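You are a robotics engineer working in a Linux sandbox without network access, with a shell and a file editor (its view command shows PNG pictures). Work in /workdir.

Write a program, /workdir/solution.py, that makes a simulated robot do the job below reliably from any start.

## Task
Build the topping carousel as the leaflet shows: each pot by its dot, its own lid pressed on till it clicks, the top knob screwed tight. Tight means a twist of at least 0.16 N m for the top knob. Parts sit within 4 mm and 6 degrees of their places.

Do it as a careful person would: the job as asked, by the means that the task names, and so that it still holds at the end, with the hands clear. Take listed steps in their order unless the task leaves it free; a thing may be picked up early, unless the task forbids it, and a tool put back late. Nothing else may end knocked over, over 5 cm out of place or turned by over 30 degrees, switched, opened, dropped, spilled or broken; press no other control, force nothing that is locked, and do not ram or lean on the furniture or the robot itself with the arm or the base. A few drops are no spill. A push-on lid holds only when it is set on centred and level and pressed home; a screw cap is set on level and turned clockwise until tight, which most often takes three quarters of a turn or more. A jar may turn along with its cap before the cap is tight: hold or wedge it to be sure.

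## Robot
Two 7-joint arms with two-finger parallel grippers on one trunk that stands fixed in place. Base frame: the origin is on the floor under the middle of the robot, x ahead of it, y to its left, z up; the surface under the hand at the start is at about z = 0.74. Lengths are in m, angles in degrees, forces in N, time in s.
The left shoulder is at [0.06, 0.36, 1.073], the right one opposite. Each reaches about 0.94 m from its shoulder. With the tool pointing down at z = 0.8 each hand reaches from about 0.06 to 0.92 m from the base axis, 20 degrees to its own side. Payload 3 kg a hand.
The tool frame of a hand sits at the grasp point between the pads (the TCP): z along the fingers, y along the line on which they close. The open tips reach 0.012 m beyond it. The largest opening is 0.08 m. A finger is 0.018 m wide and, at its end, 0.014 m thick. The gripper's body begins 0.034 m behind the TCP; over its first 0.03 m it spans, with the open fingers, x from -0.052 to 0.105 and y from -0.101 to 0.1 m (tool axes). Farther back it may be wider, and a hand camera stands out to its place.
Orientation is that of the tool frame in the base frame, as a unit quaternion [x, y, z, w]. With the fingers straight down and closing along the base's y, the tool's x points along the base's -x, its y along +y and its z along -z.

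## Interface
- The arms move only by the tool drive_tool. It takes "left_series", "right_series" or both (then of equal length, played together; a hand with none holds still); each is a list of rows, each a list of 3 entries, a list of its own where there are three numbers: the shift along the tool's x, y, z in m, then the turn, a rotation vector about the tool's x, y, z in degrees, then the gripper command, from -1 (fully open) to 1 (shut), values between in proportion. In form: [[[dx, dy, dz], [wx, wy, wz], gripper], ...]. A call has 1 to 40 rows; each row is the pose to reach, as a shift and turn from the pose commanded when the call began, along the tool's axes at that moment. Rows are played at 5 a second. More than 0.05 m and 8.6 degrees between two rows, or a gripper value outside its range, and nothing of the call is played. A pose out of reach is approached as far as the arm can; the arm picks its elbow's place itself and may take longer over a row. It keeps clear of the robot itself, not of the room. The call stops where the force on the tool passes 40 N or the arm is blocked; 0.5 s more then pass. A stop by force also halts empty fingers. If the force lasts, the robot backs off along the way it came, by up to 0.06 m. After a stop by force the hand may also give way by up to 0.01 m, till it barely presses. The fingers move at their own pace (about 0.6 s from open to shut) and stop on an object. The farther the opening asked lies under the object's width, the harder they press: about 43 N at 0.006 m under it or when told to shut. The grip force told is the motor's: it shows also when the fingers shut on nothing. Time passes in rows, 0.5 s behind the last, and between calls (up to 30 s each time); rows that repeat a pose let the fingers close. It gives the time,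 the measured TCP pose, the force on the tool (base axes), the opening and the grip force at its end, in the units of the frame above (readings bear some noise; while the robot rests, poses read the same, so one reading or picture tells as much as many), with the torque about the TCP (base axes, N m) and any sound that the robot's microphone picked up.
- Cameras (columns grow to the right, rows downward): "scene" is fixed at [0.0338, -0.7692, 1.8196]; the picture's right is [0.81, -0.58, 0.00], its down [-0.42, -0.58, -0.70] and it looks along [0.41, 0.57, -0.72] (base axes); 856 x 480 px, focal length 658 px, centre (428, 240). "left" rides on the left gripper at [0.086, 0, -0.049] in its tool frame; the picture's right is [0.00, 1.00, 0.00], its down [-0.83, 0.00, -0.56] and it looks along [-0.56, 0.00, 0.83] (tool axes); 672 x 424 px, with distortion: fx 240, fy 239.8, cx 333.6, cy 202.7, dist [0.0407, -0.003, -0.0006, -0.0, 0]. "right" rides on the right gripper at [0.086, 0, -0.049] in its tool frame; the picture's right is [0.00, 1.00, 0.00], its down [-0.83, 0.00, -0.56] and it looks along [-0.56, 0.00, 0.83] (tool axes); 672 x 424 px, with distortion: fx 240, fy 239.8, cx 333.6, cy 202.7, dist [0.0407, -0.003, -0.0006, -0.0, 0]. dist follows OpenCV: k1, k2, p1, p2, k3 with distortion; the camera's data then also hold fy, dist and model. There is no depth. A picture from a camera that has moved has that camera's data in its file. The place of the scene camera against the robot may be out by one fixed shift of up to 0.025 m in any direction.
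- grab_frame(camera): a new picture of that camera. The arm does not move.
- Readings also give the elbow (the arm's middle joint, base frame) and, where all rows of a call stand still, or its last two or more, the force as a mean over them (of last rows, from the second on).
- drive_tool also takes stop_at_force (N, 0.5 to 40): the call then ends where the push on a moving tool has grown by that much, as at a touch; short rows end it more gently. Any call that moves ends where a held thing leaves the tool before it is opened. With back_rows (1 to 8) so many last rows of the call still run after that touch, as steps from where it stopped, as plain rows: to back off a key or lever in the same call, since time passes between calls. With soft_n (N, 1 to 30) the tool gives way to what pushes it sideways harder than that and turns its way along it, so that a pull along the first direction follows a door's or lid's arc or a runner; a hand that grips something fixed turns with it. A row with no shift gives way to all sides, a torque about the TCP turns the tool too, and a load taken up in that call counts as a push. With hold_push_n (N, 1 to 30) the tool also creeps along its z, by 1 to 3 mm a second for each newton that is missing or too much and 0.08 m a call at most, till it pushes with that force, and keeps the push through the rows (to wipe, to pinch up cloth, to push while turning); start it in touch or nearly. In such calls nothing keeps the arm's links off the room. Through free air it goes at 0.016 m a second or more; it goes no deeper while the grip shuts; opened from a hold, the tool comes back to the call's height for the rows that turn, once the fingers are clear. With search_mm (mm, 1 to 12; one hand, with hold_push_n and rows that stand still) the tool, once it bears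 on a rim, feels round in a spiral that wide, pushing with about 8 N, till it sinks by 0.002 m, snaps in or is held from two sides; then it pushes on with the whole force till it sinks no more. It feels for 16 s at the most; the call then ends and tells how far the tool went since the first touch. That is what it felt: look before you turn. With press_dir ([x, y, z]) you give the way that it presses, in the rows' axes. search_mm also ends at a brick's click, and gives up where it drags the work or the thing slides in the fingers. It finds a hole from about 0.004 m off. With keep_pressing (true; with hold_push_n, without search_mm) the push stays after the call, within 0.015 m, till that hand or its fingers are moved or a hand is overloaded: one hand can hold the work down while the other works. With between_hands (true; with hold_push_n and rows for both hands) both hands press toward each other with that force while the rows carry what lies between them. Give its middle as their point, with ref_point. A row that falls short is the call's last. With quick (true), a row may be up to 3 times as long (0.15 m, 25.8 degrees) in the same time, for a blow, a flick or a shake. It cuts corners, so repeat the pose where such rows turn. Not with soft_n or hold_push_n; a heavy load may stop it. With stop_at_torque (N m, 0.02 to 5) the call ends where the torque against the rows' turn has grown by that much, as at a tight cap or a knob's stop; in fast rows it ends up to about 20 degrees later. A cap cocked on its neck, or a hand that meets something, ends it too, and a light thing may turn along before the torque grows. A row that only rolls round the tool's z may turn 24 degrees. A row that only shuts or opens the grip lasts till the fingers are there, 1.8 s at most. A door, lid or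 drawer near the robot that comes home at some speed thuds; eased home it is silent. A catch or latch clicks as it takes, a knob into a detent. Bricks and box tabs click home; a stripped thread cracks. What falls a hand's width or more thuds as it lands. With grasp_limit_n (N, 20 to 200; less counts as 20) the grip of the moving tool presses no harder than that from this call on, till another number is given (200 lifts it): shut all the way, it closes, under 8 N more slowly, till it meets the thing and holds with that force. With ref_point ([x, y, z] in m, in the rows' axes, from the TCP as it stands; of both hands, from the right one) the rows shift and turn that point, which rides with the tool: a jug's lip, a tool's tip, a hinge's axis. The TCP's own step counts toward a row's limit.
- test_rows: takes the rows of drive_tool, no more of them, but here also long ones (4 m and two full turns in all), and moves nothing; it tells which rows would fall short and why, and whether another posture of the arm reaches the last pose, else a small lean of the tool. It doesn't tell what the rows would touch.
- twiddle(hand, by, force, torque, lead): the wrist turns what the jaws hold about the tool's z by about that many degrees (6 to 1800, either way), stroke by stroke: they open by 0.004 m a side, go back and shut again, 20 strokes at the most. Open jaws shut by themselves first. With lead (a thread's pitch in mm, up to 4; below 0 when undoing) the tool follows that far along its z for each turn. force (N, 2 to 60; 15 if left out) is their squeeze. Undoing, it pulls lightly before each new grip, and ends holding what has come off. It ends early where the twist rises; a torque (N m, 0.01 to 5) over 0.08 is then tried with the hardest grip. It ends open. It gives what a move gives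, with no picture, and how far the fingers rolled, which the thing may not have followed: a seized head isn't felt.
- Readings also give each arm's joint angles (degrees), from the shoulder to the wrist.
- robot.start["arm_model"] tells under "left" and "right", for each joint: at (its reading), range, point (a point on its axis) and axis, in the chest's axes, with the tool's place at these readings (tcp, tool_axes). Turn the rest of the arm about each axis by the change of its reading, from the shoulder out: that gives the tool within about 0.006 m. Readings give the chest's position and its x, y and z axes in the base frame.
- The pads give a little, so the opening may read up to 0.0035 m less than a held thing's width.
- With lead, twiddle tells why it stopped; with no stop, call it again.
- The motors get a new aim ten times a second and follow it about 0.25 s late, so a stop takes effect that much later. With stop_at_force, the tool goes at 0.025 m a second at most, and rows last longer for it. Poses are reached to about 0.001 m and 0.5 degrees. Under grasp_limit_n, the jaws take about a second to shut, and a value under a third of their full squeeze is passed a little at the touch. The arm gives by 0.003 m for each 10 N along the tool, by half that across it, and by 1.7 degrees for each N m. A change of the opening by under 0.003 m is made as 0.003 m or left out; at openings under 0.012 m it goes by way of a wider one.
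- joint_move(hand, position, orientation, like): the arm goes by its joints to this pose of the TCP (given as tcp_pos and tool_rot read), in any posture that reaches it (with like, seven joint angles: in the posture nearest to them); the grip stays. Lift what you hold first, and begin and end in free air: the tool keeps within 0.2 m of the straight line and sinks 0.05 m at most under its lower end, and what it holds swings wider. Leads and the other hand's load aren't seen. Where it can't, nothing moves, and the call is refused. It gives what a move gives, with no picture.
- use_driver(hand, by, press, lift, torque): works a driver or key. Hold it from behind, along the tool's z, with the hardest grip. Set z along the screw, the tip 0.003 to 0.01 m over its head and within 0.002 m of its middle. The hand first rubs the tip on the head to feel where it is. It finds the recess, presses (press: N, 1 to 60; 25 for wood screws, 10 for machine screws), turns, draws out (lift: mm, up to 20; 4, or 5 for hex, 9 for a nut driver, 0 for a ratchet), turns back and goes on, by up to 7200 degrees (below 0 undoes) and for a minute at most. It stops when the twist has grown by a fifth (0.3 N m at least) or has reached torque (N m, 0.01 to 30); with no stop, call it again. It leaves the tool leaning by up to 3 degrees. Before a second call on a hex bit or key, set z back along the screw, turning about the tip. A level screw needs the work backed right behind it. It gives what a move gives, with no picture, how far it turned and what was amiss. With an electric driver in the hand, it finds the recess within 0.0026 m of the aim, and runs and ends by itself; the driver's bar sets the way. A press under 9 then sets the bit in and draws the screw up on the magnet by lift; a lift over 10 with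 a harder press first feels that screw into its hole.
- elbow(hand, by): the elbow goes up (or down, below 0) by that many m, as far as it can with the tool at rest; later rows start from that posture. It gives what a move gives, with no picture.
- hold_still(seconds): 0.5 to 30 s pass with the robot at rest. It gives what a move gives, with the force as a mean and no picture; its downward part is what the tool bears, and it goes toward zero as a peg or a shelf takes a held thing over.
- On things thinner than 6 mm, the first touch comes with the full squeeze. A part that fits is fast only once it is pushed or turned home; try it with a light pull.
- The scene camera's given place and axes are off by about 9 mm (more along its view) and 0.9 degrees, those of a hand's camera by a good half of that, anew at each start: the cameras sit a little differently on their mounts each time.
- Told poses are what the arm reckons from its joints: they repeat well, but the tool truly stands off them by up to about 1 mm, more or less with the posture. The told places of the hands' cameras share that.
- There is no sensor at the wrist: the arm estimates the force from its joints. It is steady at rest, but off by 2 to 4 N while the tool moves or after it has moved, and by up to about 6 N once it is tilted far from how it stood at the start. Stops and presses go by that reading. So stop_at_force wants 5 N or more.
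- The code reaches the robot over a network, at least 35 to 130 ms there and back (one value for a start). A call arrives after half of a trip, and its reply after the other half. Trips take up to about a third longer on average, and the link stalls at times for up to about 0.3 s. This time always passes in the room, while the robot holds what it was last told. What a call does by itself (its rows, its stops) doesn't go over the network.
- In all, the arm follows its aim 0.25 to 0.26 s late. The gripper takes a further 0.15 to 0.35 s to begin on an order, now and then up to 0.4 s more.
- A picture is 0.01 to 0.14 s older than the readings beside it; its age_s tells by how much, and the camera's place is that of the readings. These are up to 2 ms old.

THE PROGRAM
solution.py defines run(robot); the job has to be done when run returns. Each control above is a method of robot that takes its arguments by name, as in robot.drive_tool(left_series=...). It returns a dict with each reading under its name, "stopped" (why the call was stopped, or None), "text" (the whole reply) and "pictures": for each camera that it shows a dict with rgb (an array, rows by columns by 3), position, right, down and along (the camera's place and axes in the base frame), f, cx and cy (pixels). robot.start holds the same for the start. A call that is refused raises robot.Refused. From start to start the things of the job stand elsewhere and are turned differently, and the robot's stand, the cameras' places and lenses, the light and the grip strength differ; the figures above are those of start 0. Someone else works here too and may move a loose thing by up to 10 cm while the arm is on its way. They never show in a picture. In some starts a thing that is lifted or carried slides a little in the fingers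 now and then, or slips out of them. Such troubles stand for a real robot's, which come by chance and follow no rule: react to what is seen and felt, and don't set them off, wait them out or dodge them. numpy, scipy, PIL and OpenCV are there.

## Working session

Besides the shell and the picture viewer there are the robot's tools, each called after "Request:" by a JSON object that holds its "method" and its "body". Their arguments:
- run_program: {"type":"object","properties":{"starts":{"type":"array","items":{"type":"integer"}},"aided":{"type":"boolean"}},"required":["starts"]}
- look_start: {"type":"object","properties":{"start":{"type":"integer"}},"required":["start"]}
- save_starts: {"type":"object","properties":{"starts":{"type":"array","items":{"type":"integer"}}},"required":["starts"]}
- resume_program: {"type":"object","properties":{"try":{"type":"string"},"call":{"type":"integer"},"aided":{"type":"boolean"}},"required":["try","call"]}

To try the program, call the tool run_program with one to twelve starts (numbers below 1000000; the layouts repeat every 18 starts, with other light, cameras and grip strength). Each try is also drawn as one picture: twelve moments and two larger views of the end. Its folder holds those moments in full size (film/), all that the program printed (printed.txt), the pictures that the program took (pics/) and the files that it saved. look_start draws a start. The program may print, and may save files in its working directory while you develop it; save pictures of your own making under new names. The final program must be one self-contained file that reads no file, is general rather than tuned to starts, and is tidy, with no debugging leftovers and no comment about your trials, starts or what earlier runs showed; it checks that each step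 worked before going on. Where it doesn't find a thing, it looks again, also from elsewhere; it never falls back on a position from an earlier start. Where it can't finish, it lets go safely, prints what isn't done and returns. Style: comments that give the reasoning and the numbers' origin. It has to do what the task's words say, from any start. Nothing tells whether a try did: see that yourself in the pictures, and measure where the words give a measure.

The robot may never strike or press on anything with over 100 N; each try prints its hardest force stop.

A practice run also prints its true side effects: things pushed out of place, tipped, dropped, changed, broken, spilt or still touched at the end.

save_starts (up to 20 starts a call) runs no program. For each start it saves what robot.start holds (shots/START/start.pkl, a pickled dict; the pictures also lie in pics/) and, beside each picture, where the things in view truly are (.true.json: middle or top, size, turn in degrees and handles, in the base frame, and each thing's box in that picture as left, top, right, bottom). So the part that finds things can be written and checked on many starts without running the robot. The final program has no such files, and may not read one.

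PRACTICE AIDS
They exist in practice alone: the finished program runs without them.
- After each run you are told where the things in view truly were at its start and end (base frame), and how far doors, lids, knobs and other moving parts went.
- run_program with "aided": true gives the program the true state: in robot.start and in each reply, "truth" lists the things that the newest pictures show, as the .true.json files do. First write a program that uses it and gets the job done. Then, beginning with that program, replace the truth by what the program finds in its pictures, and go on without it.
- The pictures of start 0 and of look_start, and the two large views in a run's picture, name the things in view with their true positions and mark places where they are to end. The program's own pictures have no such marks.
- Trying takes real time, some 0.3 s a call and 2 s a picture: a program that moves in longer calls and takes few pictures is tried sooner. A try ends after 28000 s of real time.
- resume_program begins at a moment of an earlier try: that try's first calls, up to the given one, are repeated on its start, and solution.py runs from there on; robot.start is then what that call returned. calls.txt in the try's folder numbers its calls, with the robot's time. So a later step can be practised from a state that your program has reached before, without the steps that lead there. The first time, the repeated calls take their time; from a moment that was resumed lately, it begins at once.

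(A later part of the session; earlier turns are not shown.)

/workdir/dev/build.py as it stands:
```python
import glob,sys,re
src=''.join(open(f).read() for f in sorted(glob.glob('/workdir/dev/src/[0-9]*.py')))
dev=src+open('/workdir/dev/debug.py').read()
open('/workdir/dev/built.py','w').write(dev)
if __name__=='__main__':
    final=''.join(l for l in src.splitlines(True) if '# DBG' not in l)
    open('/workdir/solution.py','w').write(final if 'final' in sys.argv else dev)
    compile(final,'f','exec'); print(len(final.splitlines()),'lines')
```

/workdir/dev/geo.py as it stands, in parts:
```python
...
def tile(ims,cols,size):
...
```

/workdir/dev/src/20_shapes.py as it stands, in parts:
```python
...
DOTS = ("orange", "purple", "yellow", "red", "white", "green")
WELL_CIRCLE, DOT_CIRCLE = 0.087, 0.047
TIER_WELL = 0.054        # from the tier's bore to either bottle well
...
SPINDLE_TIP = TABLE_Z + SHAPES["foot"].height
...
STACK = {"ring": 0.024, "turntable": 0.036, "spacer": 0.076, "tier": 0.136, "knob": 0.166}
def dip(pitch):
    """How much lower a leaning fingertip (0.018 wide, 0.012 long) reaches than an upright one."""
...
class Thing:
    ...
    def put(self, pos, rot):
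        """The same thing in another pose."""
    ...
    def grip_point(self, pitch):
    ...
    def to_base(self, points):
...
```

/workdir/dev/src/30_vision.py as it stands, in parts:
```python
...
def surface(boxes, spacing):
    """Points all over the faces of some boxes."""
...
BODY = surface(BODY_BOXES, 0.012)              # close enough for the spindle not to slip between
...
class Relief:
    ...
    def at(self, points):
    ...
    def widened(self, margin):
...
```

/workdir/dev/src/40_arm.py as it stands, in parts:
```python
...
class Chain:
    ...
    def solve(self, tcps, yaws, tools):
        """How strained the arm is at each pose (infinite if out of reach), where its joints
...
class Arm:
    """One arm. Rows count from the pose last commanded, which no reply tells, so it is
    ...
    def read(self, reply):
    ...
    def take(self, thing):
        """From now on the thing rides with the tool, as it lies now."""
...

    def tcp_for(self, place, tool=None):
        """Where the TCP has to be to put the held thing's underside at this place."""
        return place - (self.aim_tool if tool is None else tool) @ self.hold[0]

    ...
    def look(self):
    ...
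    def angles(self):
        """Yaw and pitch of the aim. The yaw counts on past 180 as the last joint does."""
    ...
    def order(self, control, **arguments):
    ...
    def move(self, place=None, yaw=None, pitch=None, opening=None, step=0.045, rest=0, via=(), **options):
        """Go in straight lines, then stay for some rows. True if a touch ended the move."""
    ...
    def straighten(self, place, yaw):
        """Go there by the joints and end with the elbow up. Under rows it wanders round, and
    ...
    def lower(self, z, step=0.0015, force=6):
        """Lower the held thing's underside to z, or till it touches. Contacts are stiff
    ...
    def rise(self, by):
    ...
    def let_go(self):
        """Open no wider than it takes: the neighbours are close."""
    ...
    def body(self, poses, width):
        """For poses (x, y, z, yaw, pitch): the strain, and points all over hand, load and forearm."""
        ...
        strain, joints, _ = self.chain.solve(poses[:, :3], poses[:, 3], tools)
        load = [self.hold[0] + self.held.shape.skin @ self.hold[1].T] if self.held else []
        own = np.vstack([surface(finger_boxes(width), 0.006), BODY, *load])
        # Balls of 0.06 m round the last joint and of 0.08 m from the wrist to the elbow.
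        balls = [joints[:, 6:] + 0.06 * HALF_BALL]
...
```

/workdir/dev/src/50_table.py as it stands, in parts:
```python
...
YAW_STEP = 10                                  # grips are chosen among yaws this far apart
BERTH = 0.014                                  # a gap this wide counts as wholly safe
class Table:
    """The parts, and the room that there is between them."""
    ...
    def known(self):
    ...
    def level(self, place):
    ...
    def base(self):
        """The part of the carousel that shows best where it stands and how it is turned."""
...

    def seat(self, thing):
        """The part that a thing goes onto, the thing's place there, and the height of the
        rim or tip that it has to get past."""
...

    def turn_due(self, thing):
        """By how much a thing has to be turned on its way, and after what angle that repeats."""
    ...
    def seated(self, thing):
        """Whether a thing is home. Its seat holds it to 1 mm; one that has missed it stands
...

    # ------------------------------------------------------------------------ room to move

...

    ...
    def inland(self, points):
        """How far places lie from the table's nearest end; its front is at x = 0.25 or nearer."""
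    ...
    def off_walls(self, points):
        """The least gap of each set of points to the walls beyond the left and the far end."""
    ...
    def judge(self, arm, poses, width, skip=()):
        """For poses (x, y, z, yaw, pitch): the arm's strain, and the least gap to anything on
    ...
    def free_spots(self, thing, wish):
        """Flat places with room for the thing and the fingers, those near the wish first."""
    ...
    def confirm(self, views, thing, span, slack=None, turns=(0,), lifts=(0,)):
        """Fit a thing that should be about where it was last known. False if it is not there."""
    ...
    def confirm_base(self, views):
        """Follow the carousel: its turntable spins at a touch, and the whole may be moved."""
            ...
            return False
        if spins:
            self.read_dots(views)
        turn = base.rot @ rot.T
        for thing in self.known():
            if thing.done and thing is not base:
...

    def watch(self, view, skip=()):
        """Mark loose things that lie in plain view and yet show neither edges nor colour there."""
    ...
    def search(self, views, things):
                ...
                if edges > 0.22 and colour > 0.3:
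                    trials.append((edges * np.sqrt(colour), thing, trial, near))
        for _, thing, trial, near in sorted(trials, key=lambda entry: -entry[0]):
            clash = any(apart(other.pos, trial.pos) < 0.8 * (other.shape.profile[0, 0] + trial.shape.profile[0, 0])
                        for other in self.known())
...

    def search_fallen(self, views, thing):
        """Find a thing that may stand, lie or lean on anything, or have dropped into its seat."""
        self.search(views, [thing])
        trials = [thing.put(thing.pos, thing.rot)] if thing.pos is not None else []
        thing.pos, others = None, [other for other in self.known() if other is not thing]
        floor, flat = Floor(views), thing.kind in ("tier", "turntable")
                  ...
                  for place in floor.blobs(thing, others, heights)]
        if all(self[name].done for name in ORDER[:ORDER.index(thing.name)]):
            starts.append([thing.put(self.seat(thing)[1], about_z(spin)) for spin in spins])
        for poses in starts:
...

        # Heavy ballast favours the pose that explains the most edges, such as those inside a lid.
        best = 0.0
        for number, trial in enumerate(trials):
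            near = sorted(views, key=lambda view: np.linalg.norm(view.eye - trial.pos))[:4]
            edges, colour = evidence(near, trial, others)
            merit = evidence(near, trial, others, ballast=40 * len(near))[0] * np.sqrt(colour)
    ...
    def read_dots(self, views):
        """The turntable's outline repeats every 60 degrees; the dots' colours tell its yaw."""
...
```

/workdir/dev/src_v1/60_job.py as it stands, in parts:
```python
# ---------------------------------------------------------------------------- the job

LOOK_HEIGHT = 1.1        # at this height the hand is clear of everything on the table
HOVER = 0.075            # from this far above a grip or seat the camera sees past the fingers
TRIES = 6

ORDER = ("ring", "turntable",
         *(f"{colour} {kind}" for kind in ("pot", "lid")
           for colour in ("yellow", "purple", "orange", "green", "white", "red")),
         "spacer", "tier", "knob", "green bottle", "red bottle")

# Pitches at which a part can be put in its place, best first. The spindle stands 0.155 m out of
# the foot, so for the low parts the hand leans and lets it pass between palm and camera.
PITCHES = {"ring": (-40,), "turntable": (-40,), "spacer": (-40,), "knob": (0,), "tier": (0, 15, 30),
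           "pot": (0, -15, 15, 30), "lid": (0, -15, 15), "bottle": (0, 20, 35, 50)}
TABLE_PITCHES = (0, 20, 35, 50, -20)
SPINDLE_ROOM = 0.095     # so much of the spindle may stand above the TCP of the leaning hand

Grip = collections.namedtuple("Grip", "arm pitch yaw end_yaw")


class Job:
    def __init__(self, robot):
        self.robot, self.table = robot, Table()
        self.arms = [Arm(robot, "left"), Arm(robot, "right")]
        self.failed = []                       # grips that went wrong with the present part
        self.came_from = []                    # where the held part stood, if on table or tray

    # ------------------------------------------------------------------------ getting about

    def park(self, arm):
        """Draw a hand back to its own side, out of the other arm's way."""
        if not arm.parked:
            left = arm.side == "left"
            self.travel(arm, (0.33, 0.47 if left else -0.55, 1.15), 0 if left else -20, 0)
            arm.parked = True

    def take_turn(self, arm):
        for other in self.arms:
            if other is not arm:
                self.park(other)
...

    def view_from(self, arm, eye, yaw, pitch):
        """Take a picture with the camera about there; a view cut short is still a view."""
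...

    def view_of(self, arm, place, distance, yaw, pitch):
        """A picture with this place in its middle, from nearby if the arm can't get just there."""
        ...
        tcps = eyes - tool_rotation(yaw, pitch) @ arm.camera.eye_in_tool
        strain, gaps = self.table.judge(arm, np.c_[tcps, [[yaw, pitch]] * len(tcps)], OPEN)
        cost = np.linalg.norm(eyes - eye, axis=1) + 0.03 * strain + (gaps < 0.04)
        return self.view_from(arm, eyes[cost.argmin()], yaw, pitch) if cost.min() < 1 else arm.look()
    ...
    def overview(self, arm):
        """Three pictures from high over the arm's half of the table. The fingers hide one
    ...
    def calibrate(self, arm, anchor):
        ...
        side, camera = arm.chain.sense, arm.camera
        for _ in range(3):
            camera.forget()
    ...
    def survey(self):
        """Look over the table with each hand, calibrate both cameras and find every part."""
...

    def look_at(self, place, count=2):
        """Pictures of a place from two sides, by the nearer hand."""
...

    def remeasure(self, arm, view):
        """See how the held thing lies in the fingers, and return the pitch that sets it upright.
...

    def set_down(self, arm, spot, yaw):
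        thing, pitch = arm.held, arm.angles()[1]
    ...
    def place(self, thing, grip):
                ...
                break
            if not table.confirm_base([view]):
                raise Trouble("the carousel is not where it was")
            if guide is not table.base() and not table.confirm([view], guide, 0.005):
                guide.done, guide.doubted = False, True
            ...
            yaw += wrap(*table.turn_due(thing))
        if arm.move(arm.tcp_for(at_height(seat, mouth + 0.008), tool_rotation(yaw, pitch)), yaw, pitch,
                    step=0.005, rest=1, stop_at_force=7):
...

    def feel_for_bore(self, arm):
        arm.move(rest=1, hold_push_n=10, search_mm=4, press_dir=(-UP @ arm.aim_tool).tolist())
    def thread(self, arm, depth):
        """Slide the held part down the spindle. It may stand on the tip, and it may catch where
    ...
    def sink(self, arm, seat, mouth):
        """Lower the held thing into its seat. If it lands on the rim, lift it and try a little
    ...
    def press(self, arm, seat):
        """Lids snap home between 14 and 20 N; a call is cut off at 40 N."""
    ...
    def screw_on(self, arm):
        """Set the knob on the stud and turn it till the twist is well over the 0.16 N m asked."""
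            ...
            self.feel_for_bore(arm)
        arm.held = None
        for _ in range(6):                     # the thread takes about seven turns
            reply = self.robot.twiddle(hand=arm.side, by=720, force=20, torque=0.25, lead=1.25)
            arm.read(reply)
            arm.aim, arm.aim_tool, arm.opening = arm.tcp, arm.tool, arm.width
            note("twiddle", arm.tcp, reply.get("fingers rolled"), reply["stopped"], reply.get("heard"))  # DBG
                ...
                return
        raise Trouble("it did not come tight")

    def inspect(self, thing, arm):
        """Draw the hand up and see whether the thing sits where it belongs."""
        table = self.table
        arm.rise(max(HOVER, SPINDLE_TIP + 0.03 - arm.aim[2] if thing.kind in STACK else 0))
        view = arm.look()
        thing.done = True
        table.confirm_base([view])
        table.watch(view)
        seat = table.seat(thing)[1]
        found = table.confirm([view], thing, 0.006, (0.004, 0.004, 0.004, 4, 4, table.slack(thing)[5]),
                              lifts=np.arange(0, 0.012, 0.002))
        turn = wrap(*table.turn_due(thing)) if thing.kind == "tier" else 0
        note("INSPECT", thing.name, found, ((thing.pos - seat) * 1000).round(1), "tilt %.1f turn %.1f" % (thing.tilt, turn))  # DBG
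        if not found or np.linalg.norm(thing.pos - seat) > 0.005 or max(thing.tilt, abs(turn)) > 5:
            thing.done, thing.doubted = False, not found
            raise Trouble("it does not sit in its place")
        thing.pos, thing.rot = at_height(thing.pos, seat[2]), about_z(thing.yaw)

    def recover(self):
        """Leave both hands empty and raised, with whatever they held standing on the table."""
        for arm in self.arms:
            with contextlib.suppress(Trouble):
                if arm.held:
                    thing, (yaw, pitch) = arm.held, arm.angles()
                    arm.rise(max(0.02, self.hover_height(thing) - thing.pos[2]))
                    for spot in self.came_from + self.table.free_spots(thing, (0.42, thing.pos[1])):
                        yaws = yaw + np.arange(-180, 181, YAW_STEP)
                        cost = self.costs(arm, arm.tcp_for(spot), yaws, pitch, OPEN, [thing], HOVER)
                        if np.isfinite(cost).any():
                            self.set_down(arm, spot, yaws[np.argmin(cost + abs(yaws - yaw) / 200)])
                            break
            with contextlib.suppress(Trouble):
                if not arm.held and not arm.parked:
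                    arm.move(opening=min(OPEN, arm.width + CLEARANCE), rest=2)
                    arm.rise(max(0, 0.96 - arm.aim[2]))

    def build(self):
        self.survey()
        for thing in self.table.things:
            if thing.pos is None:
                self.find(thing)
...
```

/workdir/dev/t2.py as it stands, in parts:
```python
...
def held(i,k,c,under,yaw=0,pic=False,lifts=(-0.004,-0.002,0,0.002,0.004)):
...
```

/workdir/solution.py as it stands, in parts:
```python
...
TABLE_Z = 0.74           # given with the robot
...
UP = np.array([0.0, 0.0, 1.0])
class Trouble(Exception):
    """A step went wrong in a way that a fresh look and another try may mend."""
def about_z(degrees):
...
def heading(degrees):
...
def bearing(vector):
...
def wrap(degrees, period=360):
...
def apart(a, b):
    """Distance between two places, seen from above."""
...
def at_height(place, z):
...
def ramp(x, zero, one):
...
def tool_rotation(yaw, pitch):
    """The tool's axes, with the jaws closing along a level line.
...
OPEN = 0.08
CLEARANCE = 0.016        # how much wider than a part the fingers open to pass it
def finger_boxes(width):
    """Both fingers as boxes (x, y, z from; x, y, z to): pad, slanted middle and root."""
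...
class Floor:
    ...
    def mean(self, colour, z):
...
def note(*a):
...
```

```bash
cd /workdir/dev; python3 - <<'E'
p='src/20_shapes.py'; s=open(p).read()
s=s.replace('''WELL_CIRCLE, DOT_CIRCLE =''','''ORDER = ("ring", "turntable",
         *(f"{colour} {kind}" for kind in ("pot", "lid")
           for colour in ("yellow", "purple", "orange", "green", "white", "red")),
         "spacer", "tier", "knob", "green bottle", "red bottle")
WELL_CIRCLE, DOT_CIRCLE =''')
open(p,'w').write(s)
p='src/40_arm.py'; s=open(p).read()
s=s.replace('''        load = [self.hold[0] + self.held.shape.skin @ self.hold[1].T] if self.held else []
        own = np.vstack([surface(finger_boxes(width), 0.006), BODY, *load])
''','''        own = np.vstack([surface(finger_boxes(width), 0.006), BODY, self.load()])
''')
s=s.replace('''    def tcp_for(''','''    def load(self):
        """Points on the held thing, in the tool frame."""
        return self.hold[0] + self.held.shape.skin @ self.hold[1].T if self.held else np.zeros((0, 3))

    def tcp_for(''')
open(p,'w').write(s)
p='src/50_table.py'; s=open(p).read()
s=s.replace('''        trials = [thing.put(thing.pos, thing.rot)] if thing.pos is not None else []
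''','''        upright = thing.put(thing.pos, thing.rot)
        trials = [upright] if thing.pos is not None else []
''')
s=s.replace('''        # Heavy ballast favours the pose that explains the most edges, such as those inside a lid.
        best = 0.0
        for number, trial in enumerate(trials):
''','''        # Heavy ballast favours the pose that explains the most edges, such as those inside a lid.
        # A free fit always does a little better than one held upright, which gets a head start.
        best = 0.0
        for trial in trials:
''')
s=s.replace('''* np.sqrt(colour)
            note("  trial", thing.name, trial.pos, "tilt''','''* np.sqrt(colour)
            merit *= 1.1 if trial is upright else 1
            note("  trial", thing.name, trial.pos, "tilt''')
s=s.replace('''        if all(self[name].done for name in ORDER[:ORDER.index(thing.name)]):
''','''        if self.is_due(thing):
''')
s=s.replace('''    def seat(self, thing):''','''    def is_due(self, thing):
        return all(self[name].done for name in ORDER[:ORDER.index(thing.name)])

    def seat(self, thing):''')
open(p,'w').write(s)

p='src/60_job.py'; s=open(p).read()
a=s.index('    def view_from(self'); b=s.index('    def look_at(self')
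middle=s[a:b]
a=s.index('    def remeasure(self'); b=s.index('    def set_down(self')
remeasure=s[a:b]
a=s.index('    def feel_for_bore(self'); b=s.index('    def inspect(self')
fitting=s[a:b]
new='''# ---------------------------------------------------------------------------- the job

LOOK_HEIGHT = 1.1        # at this height the hand is clear of everything on the table
HOVER = 0.075            # from this far above a grip the camera sees the part past the fingers
TRIES = 8

# Pitches at which a part can be put in its place, best first. The spindle stands 0.155 m out of
# the foot, so for the low parts the hand leans and lets it pass between palm and camera.
PITCHES = {"ring": (-40,), "turntable": (-40,), "spacer": (-40,), "knob": (0,), "tier": (0, 15, 30),
           "pot": (0, -15, 15, 30), "lid": (0, -15, 15), "bottle": (0, 20, 35, 50)}
TABLE_PITCHES = (0, 20, -20, 35, -40, 50)
LEAN_RANGE = (-68, 22)   # beyond these pitches the hand meets the table before a low part does
SPINDLE_ROOM = 0.095     # so much of the spindle may stand above the TCP of the leaning hand

Grip = collections.namedtuple("Grip", "arm pitch yaw end_yaw")


def stand_off(load, pitch):
    """How high the TCP is when the load (points in the tool frame) is down, or the hand nearly."""
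    up = tool_rotation(0, pitch)[2]
    return max(-(load @ up).min(), 0.004 - (BODY @ up).min())


def cheapest_lanes(tolls, stride, lane):
    """The way through rows of tolls, from middle lane to middle lane, that costs the least."""
    lanes = np.arange(tolls.shape[1])
    change = abs(lanes - lanes[:, None])
    length = np.where(change <= 2, np.hypot(stride, lane * change), np.inf)
    total, sources = np.where(lanes == lanes.mean(), 0, np.inf), []
    for behind, ahead in itertools.pairwise(tolls):
        options = total + length * (behind + ahead[:, None])
        sources.append(options.argmin(1))
        total = options.min(1)
    way = [len(lanes) // 2]
    for source in sources[::-1]:
        way.append(source[way[-1]])
    return total[way[0]], way[::-1]


class Job:
    def __init__(self, robot):
        self.table = Table()
        self.arms = [Arm(robot, "left"), Arm(robot, "right")]
        self.tried = collections.defaultdict(list)     # the grips used on each part so far
        self.came_from = []                    # where the held part stood, if on the ground

    # ------------------------------------------------------------------------ getting about

    def route(self, arm, start, goal):
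        """Poses between two others that clear everything.

        A load is carried low and round other things rather than over them, so that it
        comes to little harm should it slip.
        """
        table, stride = self.table, 0.022 if arm.held else 0.04
        relief = table.relief([arm.held]).widened(BERTH)
        relief.heights = np.maximum(relief.heights, table.ground.heights)
        count = int(max(apart(start, goal) / stride, np.linalg.norm((goal - start)[3:]) / 7)) + 2
        along = np.linspace(0, 1, count)
        aside = np.outer(0.02 * np.arange(-12, 13), [*heading(bearing(goal - start) + 90), 0, 0])
        ways = []
        for turning in ((0, 1), (0, 0.6), (0.4, 1)):       # turn all the way, early or late
            share = np.column_stack([along] * 3 + [ramp(along, *turning)] * 2)
            poses = ((start + share * (goal - start))[:, None] + aside).reshape(-1, 5)
            strain, points = arm.body(poses, max(arm.width, arm.opening))
            climb = (relief.at(points) + BERTH - points[..., 2]).max(1)
            if arm.held:
                fall = poses[:, 2] + climb - stand_off(arm.load(), start[4]) - TABLE_Z
                tolls = 1 + 40 * fall + 2 * (relief.at(poses) > TABLE_Z + 0.006) + 100 * (table.inland(poses) < 0.05)
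            else:
                climb = np.maximum(climb, 0)
                tolls = 1 + 10 * climb
            tolls += 30 * np.isinf(strain) + 300 * ramp(table.off_walls(points), BERTH, 0)
            poses[:, 2] += climb
            cost, lanes = cheapest_lanes(tolls.reshape(count, -1), max(apart(start, goal) / count, 0.01), 0.02)
            ways.append((cost, poses.reshape(count, -1, 5)[np.arange(count), lanes]))
            if cost < 2.1 * max(apart(start, goal), 0.01 * count):     # nothing is in the way
                break
        way = min(ways, key=lambda entry: entry[0])[1]
        way[[0, -1], 2] = np.maximum(way[[0, -1], 2], [start[2], goal[2]])
        # Each height holds for the neighbouring poses too, and is reached by a slope.
        steps = np.maximum(abs(np.arange(count) - np.arange(count)[:, None]) - 1, 0)
        way[:, 2] = (way[:, 2] - 1.2 * stride * steps).max(1)
        note("route", arm.side, "cost %.2f top %.3f low %.3f aside %.2f n %d" % (min(w[0] for w in ways), way[:, 2].max(), way[:, 2].min(), abs((way[:, :2] - start[:2]) @ aside[-1, :2]).max() / 0.24, count))  # DBG
        return way

    def travel(self, arm, place, yaw, pitch, opening=None):
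        start, goal = np.array([*arm.aim, *arm.angles()]), np.array([*place, yaw, pitch])
        way = self.route(arm, start, goal)
        if opening is not None and arm.aim[2] < way[0, 2] - 0.002:     # get clear before the jaws move
            arm.move(way[0, :3], rest=1)
        # The arm rounds corners, so it rests for a row at the top of a climb or descent.
        arm.move(place, yaw, pitch, opening, 0.035 if arm.held else 0.048, rest=1, via=[way[0], *way, way[-1]])

    def park(self, arm):
        """Draw a hand back to its own side, out of the other arm's way."""
        place, yaw = ((0.33, 0.47, 1.15), 0) if arm.side == "left" else ((0.33, -0.55, 1.15), -20)
        if not arm.parked:
            try:
                self.travel(arm, place, yaw, 0)
            except Trouble:
                arm.rise(max(0, LOOK_HEIGHT - arm.aim[2]))
            if abs(arm.joints[2]) > 10 or apart(arm.aim, place) > 0.01:
                arm.straighten(place, yaw)
            arm.parked = True

    def take_turn(self, arm):
        """Park the other hand, and this one too if its elbow has wandered far."""
        for other in self.arms:
            if other is not arm or abs(arm.joints[2]) > 40:
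                self.park(other)

'''+middle.replace("(gaps < 0.04)","(gaps < BERTH)").replace("strain, gaps = self.table.judge(arm, np.c_[tcps, [[yaw, pitch]] * len(tcps)], OPEN)","strain, gaps = self.table.judge(arm, np.c_[tcps - 0.03 * UP, [[yaw, pitch]] * len(tcps)], OPEN)")+'''    def look_at(self, place):
        """Pictures of a place from three sides, by the nearer hand."""
        arm = min(self.arms, key=lambda arm: apart(arm.chain.shoulder, place))
        self.take_turn(arm)
        facing, side = bearing(place - arm.chain.shoulder), arm.chain.sense
        return [self.view_of(arm, at_height(place, TABLE_Z + 0.03), 0.33, facing - side * yaw, pitch)
                for yaw, pitch in ((-30, -10), (60, -15), (150, -15))]

    def find(self, thing):
        """Look for a thing where it was last known, then over the whole table."""
        note("find", thing.name)  # DBG
        table, was_done = self.table, thing.done
        if thing.kind == "foot":
            if not table.confirm_base(self.look_at(thing.pos)):
                raise Trouble("the carousel is not to be made out")
            thing.doubted = False
            return
        thing.done = False
        for attempt in range(2):
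            if thing.pos is None:
                table.search_fallen([view for arm in self.arms for view in self.overview(arm)], thing)
            if thing.pos is None:
                break
            views = self.look_at(thing.pos)
            if apart(thing.pos, table.base().pos) < 0.2 and thing.kind != "turntable":
                table.confirm_base(views)
            table.search_fallen(views, thing)
            if thing.pos is not None:
                for view in views:
                    table.watch(view, [thing])
                # A part that has dropped into its seat can stay, unless it has to click or be screwed.
                if table.is_due(thing) and table.seated(thing) and (was_done or thing.kind not in ("lid", "knob")):
                    table.settle(thing)
                break
        thing.doubted = False

    # ------------------------------------------------------------------------ choosing a grip

    def costs(self, arm, tcp, yaws, pitch, width, skip, hover=HOVER):
        """For each yaw, how awkward it is to come down to a pose (infinite: impossible)."""
        poses = np.c_[np.tile(tcp, (len(yaws), 1)), yaws, np.full(len(yaws), pitch)]
        strain, gaps = self.table.judge(arm, poses, width, skip)
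        strain += arm.chain.solve(poses[:, :3] + hover * UP, yaws, tool_rotation(yaws, pitch))[0]
        return 0.75 * strain + np.where(gaps > 0, 6 * ramp(gaps, BERTH, 0) ** 2, np.inf)

    def shyness(self, thing, arm, pitch, yaws):
        """Grips like those that have failed on this part are taken less readily."""
        return sum(ramp(abs(yaws - grip.yaw), 50, 0) for grip in self.tried[thing]
                   if (grip.arm, grip.pitch) == (arm, pitch))

    def grips(self, thing, start, goal, pitches, turn=(0, YAW_STEP), hover=HOVER, skip=()):
        """Ways to take a thing at start and set it down at goal with one hand, best first."""
        yaws, foot = np.arange(-230.0, 231, YAW_STEP), self.table["foot"]
        end_yaws = yaws + wrap(turn[0], YAW_STEP)
        turns = end_yaws - yaws[:, None]
        turning = np.where(abs(wrap(turns - turn[0], turn[1])) < 1, abs(turns) / 400, np.inf)
        # Round the spindle, the camera should face the middle: it then sees the whole turntable.
        if 0.03 < apart(foot.pos, goal) < 0.1:
            turning += 0.7 * (1 - np.cos(np.radians(end_yaws - bearing(foot.pos - goal))))
        width, found = thing.width + CLEARANCE, []
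        for arm, (rank, pitch) in itertools.product(self.arms, enumerate(pitches)):
            lift = thing.grip_point(pitch) - thing.pos
            threaded = [foot] if apart(foot.pos, start) < 0.01 else []
            taking = self.costs(arm, start + lift, yaws, pitch, width, [thing, *threaded])
            if np.isinf(taking).all():
                continue
            taking += self.shyness(thing, arm, pitch, yaws)
            setting = self.costs(arm, goal + lift[2] * UP, end_yaws, pitch, width, [thing, *skip], hover)
            total = taking[:, None] + setting + turning + 0.7 * rank + 0.3 * arm.parked
            first, last = np.unravel_index(total.argmin(), total.shape)
            found.append((total.min(), Grip(arm, pitch, yaws[first], end_yaws[last])))
        found.sort(key=lambda entry: entry[0])
        note("grips", thing.name, [(round(float(c), 2), g.arm.side, *np.round(g[1:]).tolist()) for c, g in found[:2]])  # DBG
        return [grip for cost, grip in found if np.isfinite(cost)]

    def release_height(self, thing):
        """The lowest that a part's underside gets while it is held."""
        seat = self.table.seat(thing)[1]
        if thing.kind in ("ring", "turntable"):
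            return max(seat[2], SPINDLE_TIP - SPINDLE_ROOM - thing.shape.grip[0] - dip(-40))
        return seat[2]

    def hover_height(self, thing):
        """The height of a part's underside from which the camera sees its seat below it."""
        return self.table.seat(thing)[2] + (0.025 if thing.kind in STACK else 0.035)

    def grips_to_seat(self, thing, start):
        guide, seat, _ = self.table.seat(thing)
        goal = at_height(seat, self.release_height(thing))
        skip = [self.table["foot"]] if thing.kind in STACK else [guide] if thing.kind == "lid" else []
        return self.grips(thing, start, goal, PITCHES[thing.kind], self.table.turn_due(thing),
                          self.hover_height(thing) - goal[2], skip)

    def landing(self, arm, thing, load, yaw, pitch, spots):
        """The first spot where the hand can set a load down at this pitch, and the yaw for it."""
        yaws = yaw + np.arange(-180, 181, YAW_STEP)
        for spot in spots:
            tcp = spot + (stand_off(load, pitch) + 0.003) * UP
            cost = self.costs(arm, tcp, yaws, pitch, thing.width + CLEARANCE, [thing])
            if cost.min() < 5:
                return spot, yaws[np.argmin(cost + abs(yaws - yaw) / 200)]
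        return None

    def move_aside(self, thing, onward):
        """Set a thing on a free spot; with onward, one from which it can go to its seat."""
        middle = (thing.pos[1] + self.table["foot"].pos[1]) / 2 if onward else thing.pos[1]
        for spot in self.table.free_spots(thing, (0.45, middle)):
            grips = self.grips(thing, thing.pos, spot, TABLE_PITCHES)
            if not grips and not self.grips(thing, thing.pos, thing.pos, TABLE_PITCHES):
                break
            if grips and (not onward or self.grips_to_seat(thing, spot)):
                self.pick(thing, grips[0])
                self.set_down(grips[0].arm, spot, grips[0].end_yaw, grips[0].pitch)
                return True
        return False

    def stand_up(self, thing):
        """Grip a fallen or leaning thing across its axis and turn it upright by pitching the hand.

        The hand pitches through 90 degrees at the most, so a thing that lies on its head
        goes onto its side first; one that is hemmed in is first moved as it lies.
        """
        axis, options = thing.rot[:, 2], []
        yaws = wrap(bearing(axis), YAW_STEP) + np.arange(-230, 231, YAW_STEP)
        # A thing rights itself from well within the lean at which it would topple.
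        play = 0.6 * np.degrees(np.arctan2(thing.shape.profile[0, 0], thing.shape.height / 2))
        for arm, pitch in itertools.product(self.arms, (LEAN_RANGE[1], 10, -5, -20, -40)):
            costs = self.costs(arm, thing.grip_point(pitch), yaws, pitch, thing.width + CLEARANCE, [thing])
            for yaw, cost in zip(yaws, costs + self.shyness(thing, arm, pitch, yaws)):
                askew = abs(axis @ heading(yaw + 90))
                lean = np.degrees(np.arctan2(axis @ heading(yaw), axis[2]))
                for aim in (0, -90, 90, 180):
                    wanted = pitch + wrap(lean - aim)
                    miss = abs(wanted - np.clip(wanted, *LEAN_RANGE))
                    if np.isfinite(cost) and askew < 0.2 and miss < (12 if aim else play):
                        options.append((cost + 15 * askew + abs(aim) / 15 + miss / 10 + abs(wanted) / 100,
                                        Grip(arm, pitch, yaw, None), np.clip(wanted, *LEAN_RANGE)))
        spots = self.table.free_spots(thing, (0.5, thing.pos[1]))
        for _, grip, end_pitch in sorted(options, key=lambda entry: entry[0])[:8]:
            tool = tool_rotation(grip.yaw, grip.pitch)
            load = (thing.to_base(thing.shape.skin) - thing.grip_point(grip.pitch)) @ tool
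            if landing := self.landing(grip.arm, thing, load, grip.yaw, end_pitch, spots):
                note("stand up", thing.name, grip.arm.side, grip[1:], end_pitch, landing, _)  # DBG
                self.pick(thing, grip)
                self.set_down(grip.arm, *landing, end_pitch)
                return True
        return False

    def make_room(self, thing):
        """Move the loose neighbour that most likely keeps the hands from a thing or its seat."""
        spots = thing.pos, self.table.seat(thing)[1]
        near = [(min(apart(other.pos, spot) for spot in spots) - other.top + TABLE_Z, other)
                for other in self.table.known() if not other.done and other is not thing]
        for gap, other in sorted(near, key=lambda entry: entry[0]):
            if gap < 0.09 and (self.stand_up(other) if other.tilt > 8 else self.move_aside(other, onward=False)):
                return
        raise Trouble("no hand could get at it")

    def advance(self, thing):
        """Take a part one step nearer to its seat: upright, then within one hand's reach, then home."""
        if thing.pos is None:
            self.find(thing)
            if thing.pos is None:
                raise Trouble("it is nowhere to be seen")
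        elif thing.tilt > 8:
            if not self.stand_up(thing):
                self.make_room(thing)
        elif grips := self.grips_to_seat(thing, thing.pos):
            self.pick(thing, grips[0])
            self.place(thing, grips[0])
            self.inspect(thing, grips[0].arm)
        elif not self.move_aside(thing, onward=True):
            self.make_room(thing)

    # ------------------------------------------------------------------------ handling

    def pick(self, thing, grip):
        arm, table = grip.arm, self.table
        self.tried[thing].append(grip)
        self.take_turn(arm)
        self.travel(arm, thing.grip_point(grip.pitch) + HOVER * UP, grip.yaw, grip.pitch, thing.width + CLEARANCE)
        # A second look follows with the fingertips just over the thing, as it may be moved meanwhile.
        for span, height in ((0.012, thing.top + 0.022), (0.004, 0)):
            view = arm.look()
            table.watch(view, [thing])
            thing.doubted = not table.confirm([view], thing, span)
            if any(other.doubted and apart(other.pos, thing.pos) < 0.25 for other in table.known()):
                raise Trouble("something has been moved")
            point = thing.grip_point(grip.pitch)
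            if arm.move(at_height(point, max(point[2], height)), step=0.005, rest=1, stop_at_force=7):
                thing.doubted = True
                raise Trouble("the hand met something on the way down")
        arm.move(opening=0, rest=3)
        if abs(arm.width - thing.width) > (0.003 if thing.tilt < 8 else 0.005):
            thing.doubted = True
            raise Trouble("the fingers did not close on it")
        # The jaws centre it along their line.
        thing.pos = thing.pos + arm.tool[:, 1] * ((arm.tcp - thing.grip_point(grip.pitch)) @ arm.tool[:, 1])
        self.came_from = [at_height(thing.pos, table.level(thing.pos))] * bool(thing.tilt < 0.01 and thing.pos[2] < TABLE_Z + 0.01)
        arm.take(thing)
        arm.heard = ""

'''+remeasure+'''    def set_down(self, arm, spot, yaw, pitch):
        thing, down = arm.held, spot + stand_off(arm.load(), pitch) * UP
        self.travel(arm, down + BERTH * UP, yaw, pitch)
        arm.move(down - 0.002 * UP, step=0.0015, stop_at_force=6)
        arm.let_go()
        upright = thing.tilt < 35
        if upright:
            thing.pos, thing.rot = at_height(thing.pos, spot[2]), about_z(thing.yaw)
        arm.rise(HOVER)
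        thing.doubted = not (upright and abs(pitch) < 45 and self.table.confirm([arm.look()], thing, 0.012))

    def place(self, thing, grip):
        """Carry the held thing over its seat, measure both there, and put it in."""
        arm, table = grip.arm, self.table
        yaw, pitch = grip.end_yaw, grip.pitch
        table["foot"].doubted = True           # should this fail, the carousel gets a fresh look
        for _ in range(3):
            guide, seat, _ = table.seat(thing)
            over = at_height(seat, self.hover_height(thing))
            self.travel(arm, arm.tcp_for(over, tool_rotation(yaw, pitch)), yaw, pitch)
            view = arm.look()
            pitch = self.remeasure(arm, view)
            if thing.kind == "turntable":      # it hides the foot, last seen just before
                break
            if not table.confirm_base([view]):
                raise Trouble("the carousel is not where it was")
            if guide is not table.base() and not table.confirm([view], guide, 0.005):
                guide.doubted = True
                raise Trouble(f"the {guide.name} is not in its place")
            if apart(table.seat(thing)[1], seat) < 0.012:
                break
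        _, seat, mouth = table.seat(thing)
        if thing.kind == "tier":
            yaw += wrap(*table.turn_due(thing))
        if arm.move(arm.tcp_for(at_height(seat, mouth + 0.008), tool_rotation(yaw, pitch)), yaw, pitch,
                    step=0.005, rest=1, stop_at_force=7):
            raise Trouble("something is in the way")
        if thing.kind == "knob":
            self.screw_on(arm)
        else:
            if thing.kind in STACK:
                self.thread(arm, self.release_height(thing))
            else:
                self.sink(arm, seat, mouth)
            if thing.kind == "lid":
                self.press(arm, seat)
            arm.let_go()
        table["foot"].doubted = False
        thing.pos = seat
        table.settle(thing)

'''+fitting.replace('''            reply = self.robot.twiddle(hand=arm.side, by=720, force=20, torque=0.25, lead=1.25)
            arm.read(reply)
''','''            reply = arm.order("twiddle", hand=arm.side, by=720, force=20, torque=0.25, lead=1.25)
''').replace('''        arm.held = None
        for _ in range(6):''','''        knob, arm.held = arm.held, None
        for _ in range(6):''').replace('''        raise Trouble("it did not come tight")''','''        knob.doubted = True
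        raise Trouble("it did not come tight")''')+'''    def inspect(self, thing, arm):
        """Draw the hand up and see whether the thing sits where it belongs. If one picture
        leaves doubt, the thing is looked at from all round before the next step."""
        table = self.table
        arm.rise(max(HOVER, SPINDLE_TIP + 0.03 - arm.aim[2] if thing.kind in STACK else 0))
        view = arm.look()
        table.confirm_base([view])
        table.watch(view, [thing])
        aside, lean = (0.001, 0) if thing.kind in STACK else (0.002, 3)
        slack = aside, aside, 0.004, lean, lean, table.slack(thing)[5]
        if table.confirm([view], thing, 0.0015, slack, lifts=np.arange(0, 0.012, 0.002)) and table.seated(thing):
            table.settle(thing)
        else:
            thing.doubted = True
        if thing.kind == "knob":  # DBG
            table.confirm([view], table["tier"], 0.003, turns=range(-20, 21, 2)); table.seated(table["tier"])  # DBG

    def put_back(self, arm):
        """Set the held thing on the table, where it came from if that can be done."""
        thing = arm.held
        if apart(thing.pos, self.table["foot"].pos) < 0.1:
            with contextlib.suppress(Trouble):     # straight up and out of its seat
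                arm.rise(max(0, self.hover_height(thing) - thing.pos[2]))
        for spot in self.came_from + self.table.free_spots(thing, (0.45, thing.pos[1])):
            if arm.held and (landing := self.landing(arm, thing, arm.load(), *arm.angles(), [spot])):
                with contextlib.suppress(Trouble):
                    self.set_down(arm, *landing, arm.angles()[1])
        if arm.held:                           # there is no way to a free spot: down where it is
            with contextlib.suppress(Trouble):
                arm.lower(TABLE_Z, step=0.003)
            thing.doubted = True
            arm.let_go()

    def recover(self):
        """Leave both hands empty and raised."""
        for arm in self.arms:
            with contextlib.suppress(Trouble):
                if arm.held:
                    self.put_back(arm)
                if not arm.parked:
                    arm.move(opening=min(OPEN, max(arm.opening, arm.width + CLEARANCE)), rest=2)
                    arm.rise(max(0, 0.96 - arm.aim[2]))

    def build(self):
        """Work through the leaflet. Each round first finds whatever has gone from its place."""
        self.survey()
        table, rounds = self.table, collections.Counter()
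        for thing in table.things:
            thing.doubted = thing.pos is None
        while True:
            thing = (next((thing for thing in table.things[::-1] if thing.doubted), None)
                     or next((table[name] for name in ORDER if not table[name].done), None))
            if thing is None or rounds[thing, thing.doubted] == TRIES:
                return
            rounds[thing, thing.doubted] += 1
            note("=====", thing.name, "find" * thing.doubted)  # DBG
            try:
                self.find(thing) if thing.doubted else self.advance(thing)
            except Trouble as trouble:
                print(f"{thing.name}: {trouble}")
                note("TROUBLE", thing.name, trouble)  # DBG
                self.recover()


def run(robot):
    job = Job(robot)
    try:
        job.build()
    except Trouble as trouble:
        print(trouble)
    for arm in job.arms:
        with contextlib.suppress(Trouble):
            job.park(arm)
    missing = [name for name in ORDER if not job.table[name].done]
    print("Not done: " + ", ".join(missing) if missing else "The carousel is built.")
    return job  # DBG
'''
open(p,'w').write(new)
p='src/50_table.py'; s=open(p).read()
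s=s.replace('''    # ------------------------------------------------------------------------ room to move''','''    def settle(self, thing):
        thing.pos, thing.rot = at_height(thing.pos, self.seat(thing)[1][2]), about_z(thing.yaw)
        thing.done = True

    # ------------------------------------------------------------------------ room to move''')
s=s.replace('''        if spins:
            self.read_dots(views)
        turn =''','''        if spins:
            self.read_dots(views)
        self["foot"].doubted = False
        turn =''')
open(p,'w').write(s)
p='src/60_job.py'; s=open(p).read()
s=s.replace('''                raise Trouble("the carousel is not to be made out")
            thing.doubted = False
            return''','''                raise Trouble("the carousel is not to be made out")
            return''')
s=s.replace('''        table["foot"].doubted = True           # should this fail, the carousel gets a fresh look
        for _ in range(3):''','''        for _ in range(3):''')
s=s.replace('''            if not table.confirm_base([view]):
                raise Trouble("the carousel is not where it was")''','''            if not table.confirm_base([view]):
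                table["foot"].doubted = True
                raise Trouble("the carousel is not where it was")''')
s=s.replace('''        if arm.move(arm.tcp_for(at_height(seat, mouth + 0.008)''','''        table["foot"].doubted = True           # should what follows fail, it gets a fresh look
        if arm.move(arm.tcp_for(at_height(seat, mouth + 0.008)''')
s=s.replace("for attempt in range(2):","for _ in range(2):")
open(p,'w').write(s)
E
python3 build.py; python3 -m pyflakes ../solution.py 2>&1 | head; grep -n "survey" -A24 src/60_job.py | sed -n 1,26p
```

```text
1741 lines
python3.13: No module named pyflakes
168:    def survey(self):
169-        """Look over the table with each hand, calibrate both cameras and find every part."""
170-        table, (left, right) = self.table, self.arms
171-        for arm in self.arms:
172-            arm.move(at_height(arm.aim, max(arm.aim[2], LOOK_HEIGHT)))
173-        views = self.calibrate(right, table["foot"]) + self.calibrate(left, table["turntable"])
174-        table.read_dots(views)
175-        table.first_yaw = table["turntable"].yaw
176-        table.read_room(views)
177-        table.search(views, [thing for thing in table.things if thing.pos is None])
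178-        # With many flat parts on known levels in the fit, the cameras' seats come out better.
179-        for arm in self.arms:
180-            own = [view for view in views if view.camera is arm.camera]
181-            flat = [thing for thing in table.known() if thing.kind not in ("knob", "spacer", "bottle")
182-                    and min(apart(view.eye, thing.pos) for view in own) < 0.25]
183-            for thing in flat:
184-                thing.pos[2] = table.level(thing.pos)
185-            adjust(own, flat, (0.004, 0.004, 0, 0, 0, 5), table.known(), (2.5, 2, 1.5, 1.5), arm.camera)
186-            arm.camera.doubt = 0.0005
187-            note("seat", arm.side, arm.camera.shift * 1000, Rotation.from_matrix(arm.camera.turn).as_rotvec(degrees=True))  # DBG
188-
189-    def look_at(self, place):
190-        """Pictures of a place from three sides, by the nearer hand."""
191-        arm = min(self.arms, key=lambda arm: apart(arm.chain.shoulder, place))
192-        self.take_turn(arm)
--
```

```bash
cd /workdir; python3 dev/build.py; cat >> solution.py <<'E'

def _survey_only(self):
    self.survey()
    print('missing', [t.name for t in self.table.things if t.pos is None])
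    _pickle.dump(([(t.pos, t.rot) for t in self.table.things], {k: (v.heights if isinstance(v, Relief) else v) for k, v in self.table.__dict__.items() if k != 'things'}), open('table.pkl', 'wb'))
    raise SystemExit
def _run(robot):
    try: _survey_only(Job(robot))
    except SystemExit: pass
E
```

```text
1741 lines
```

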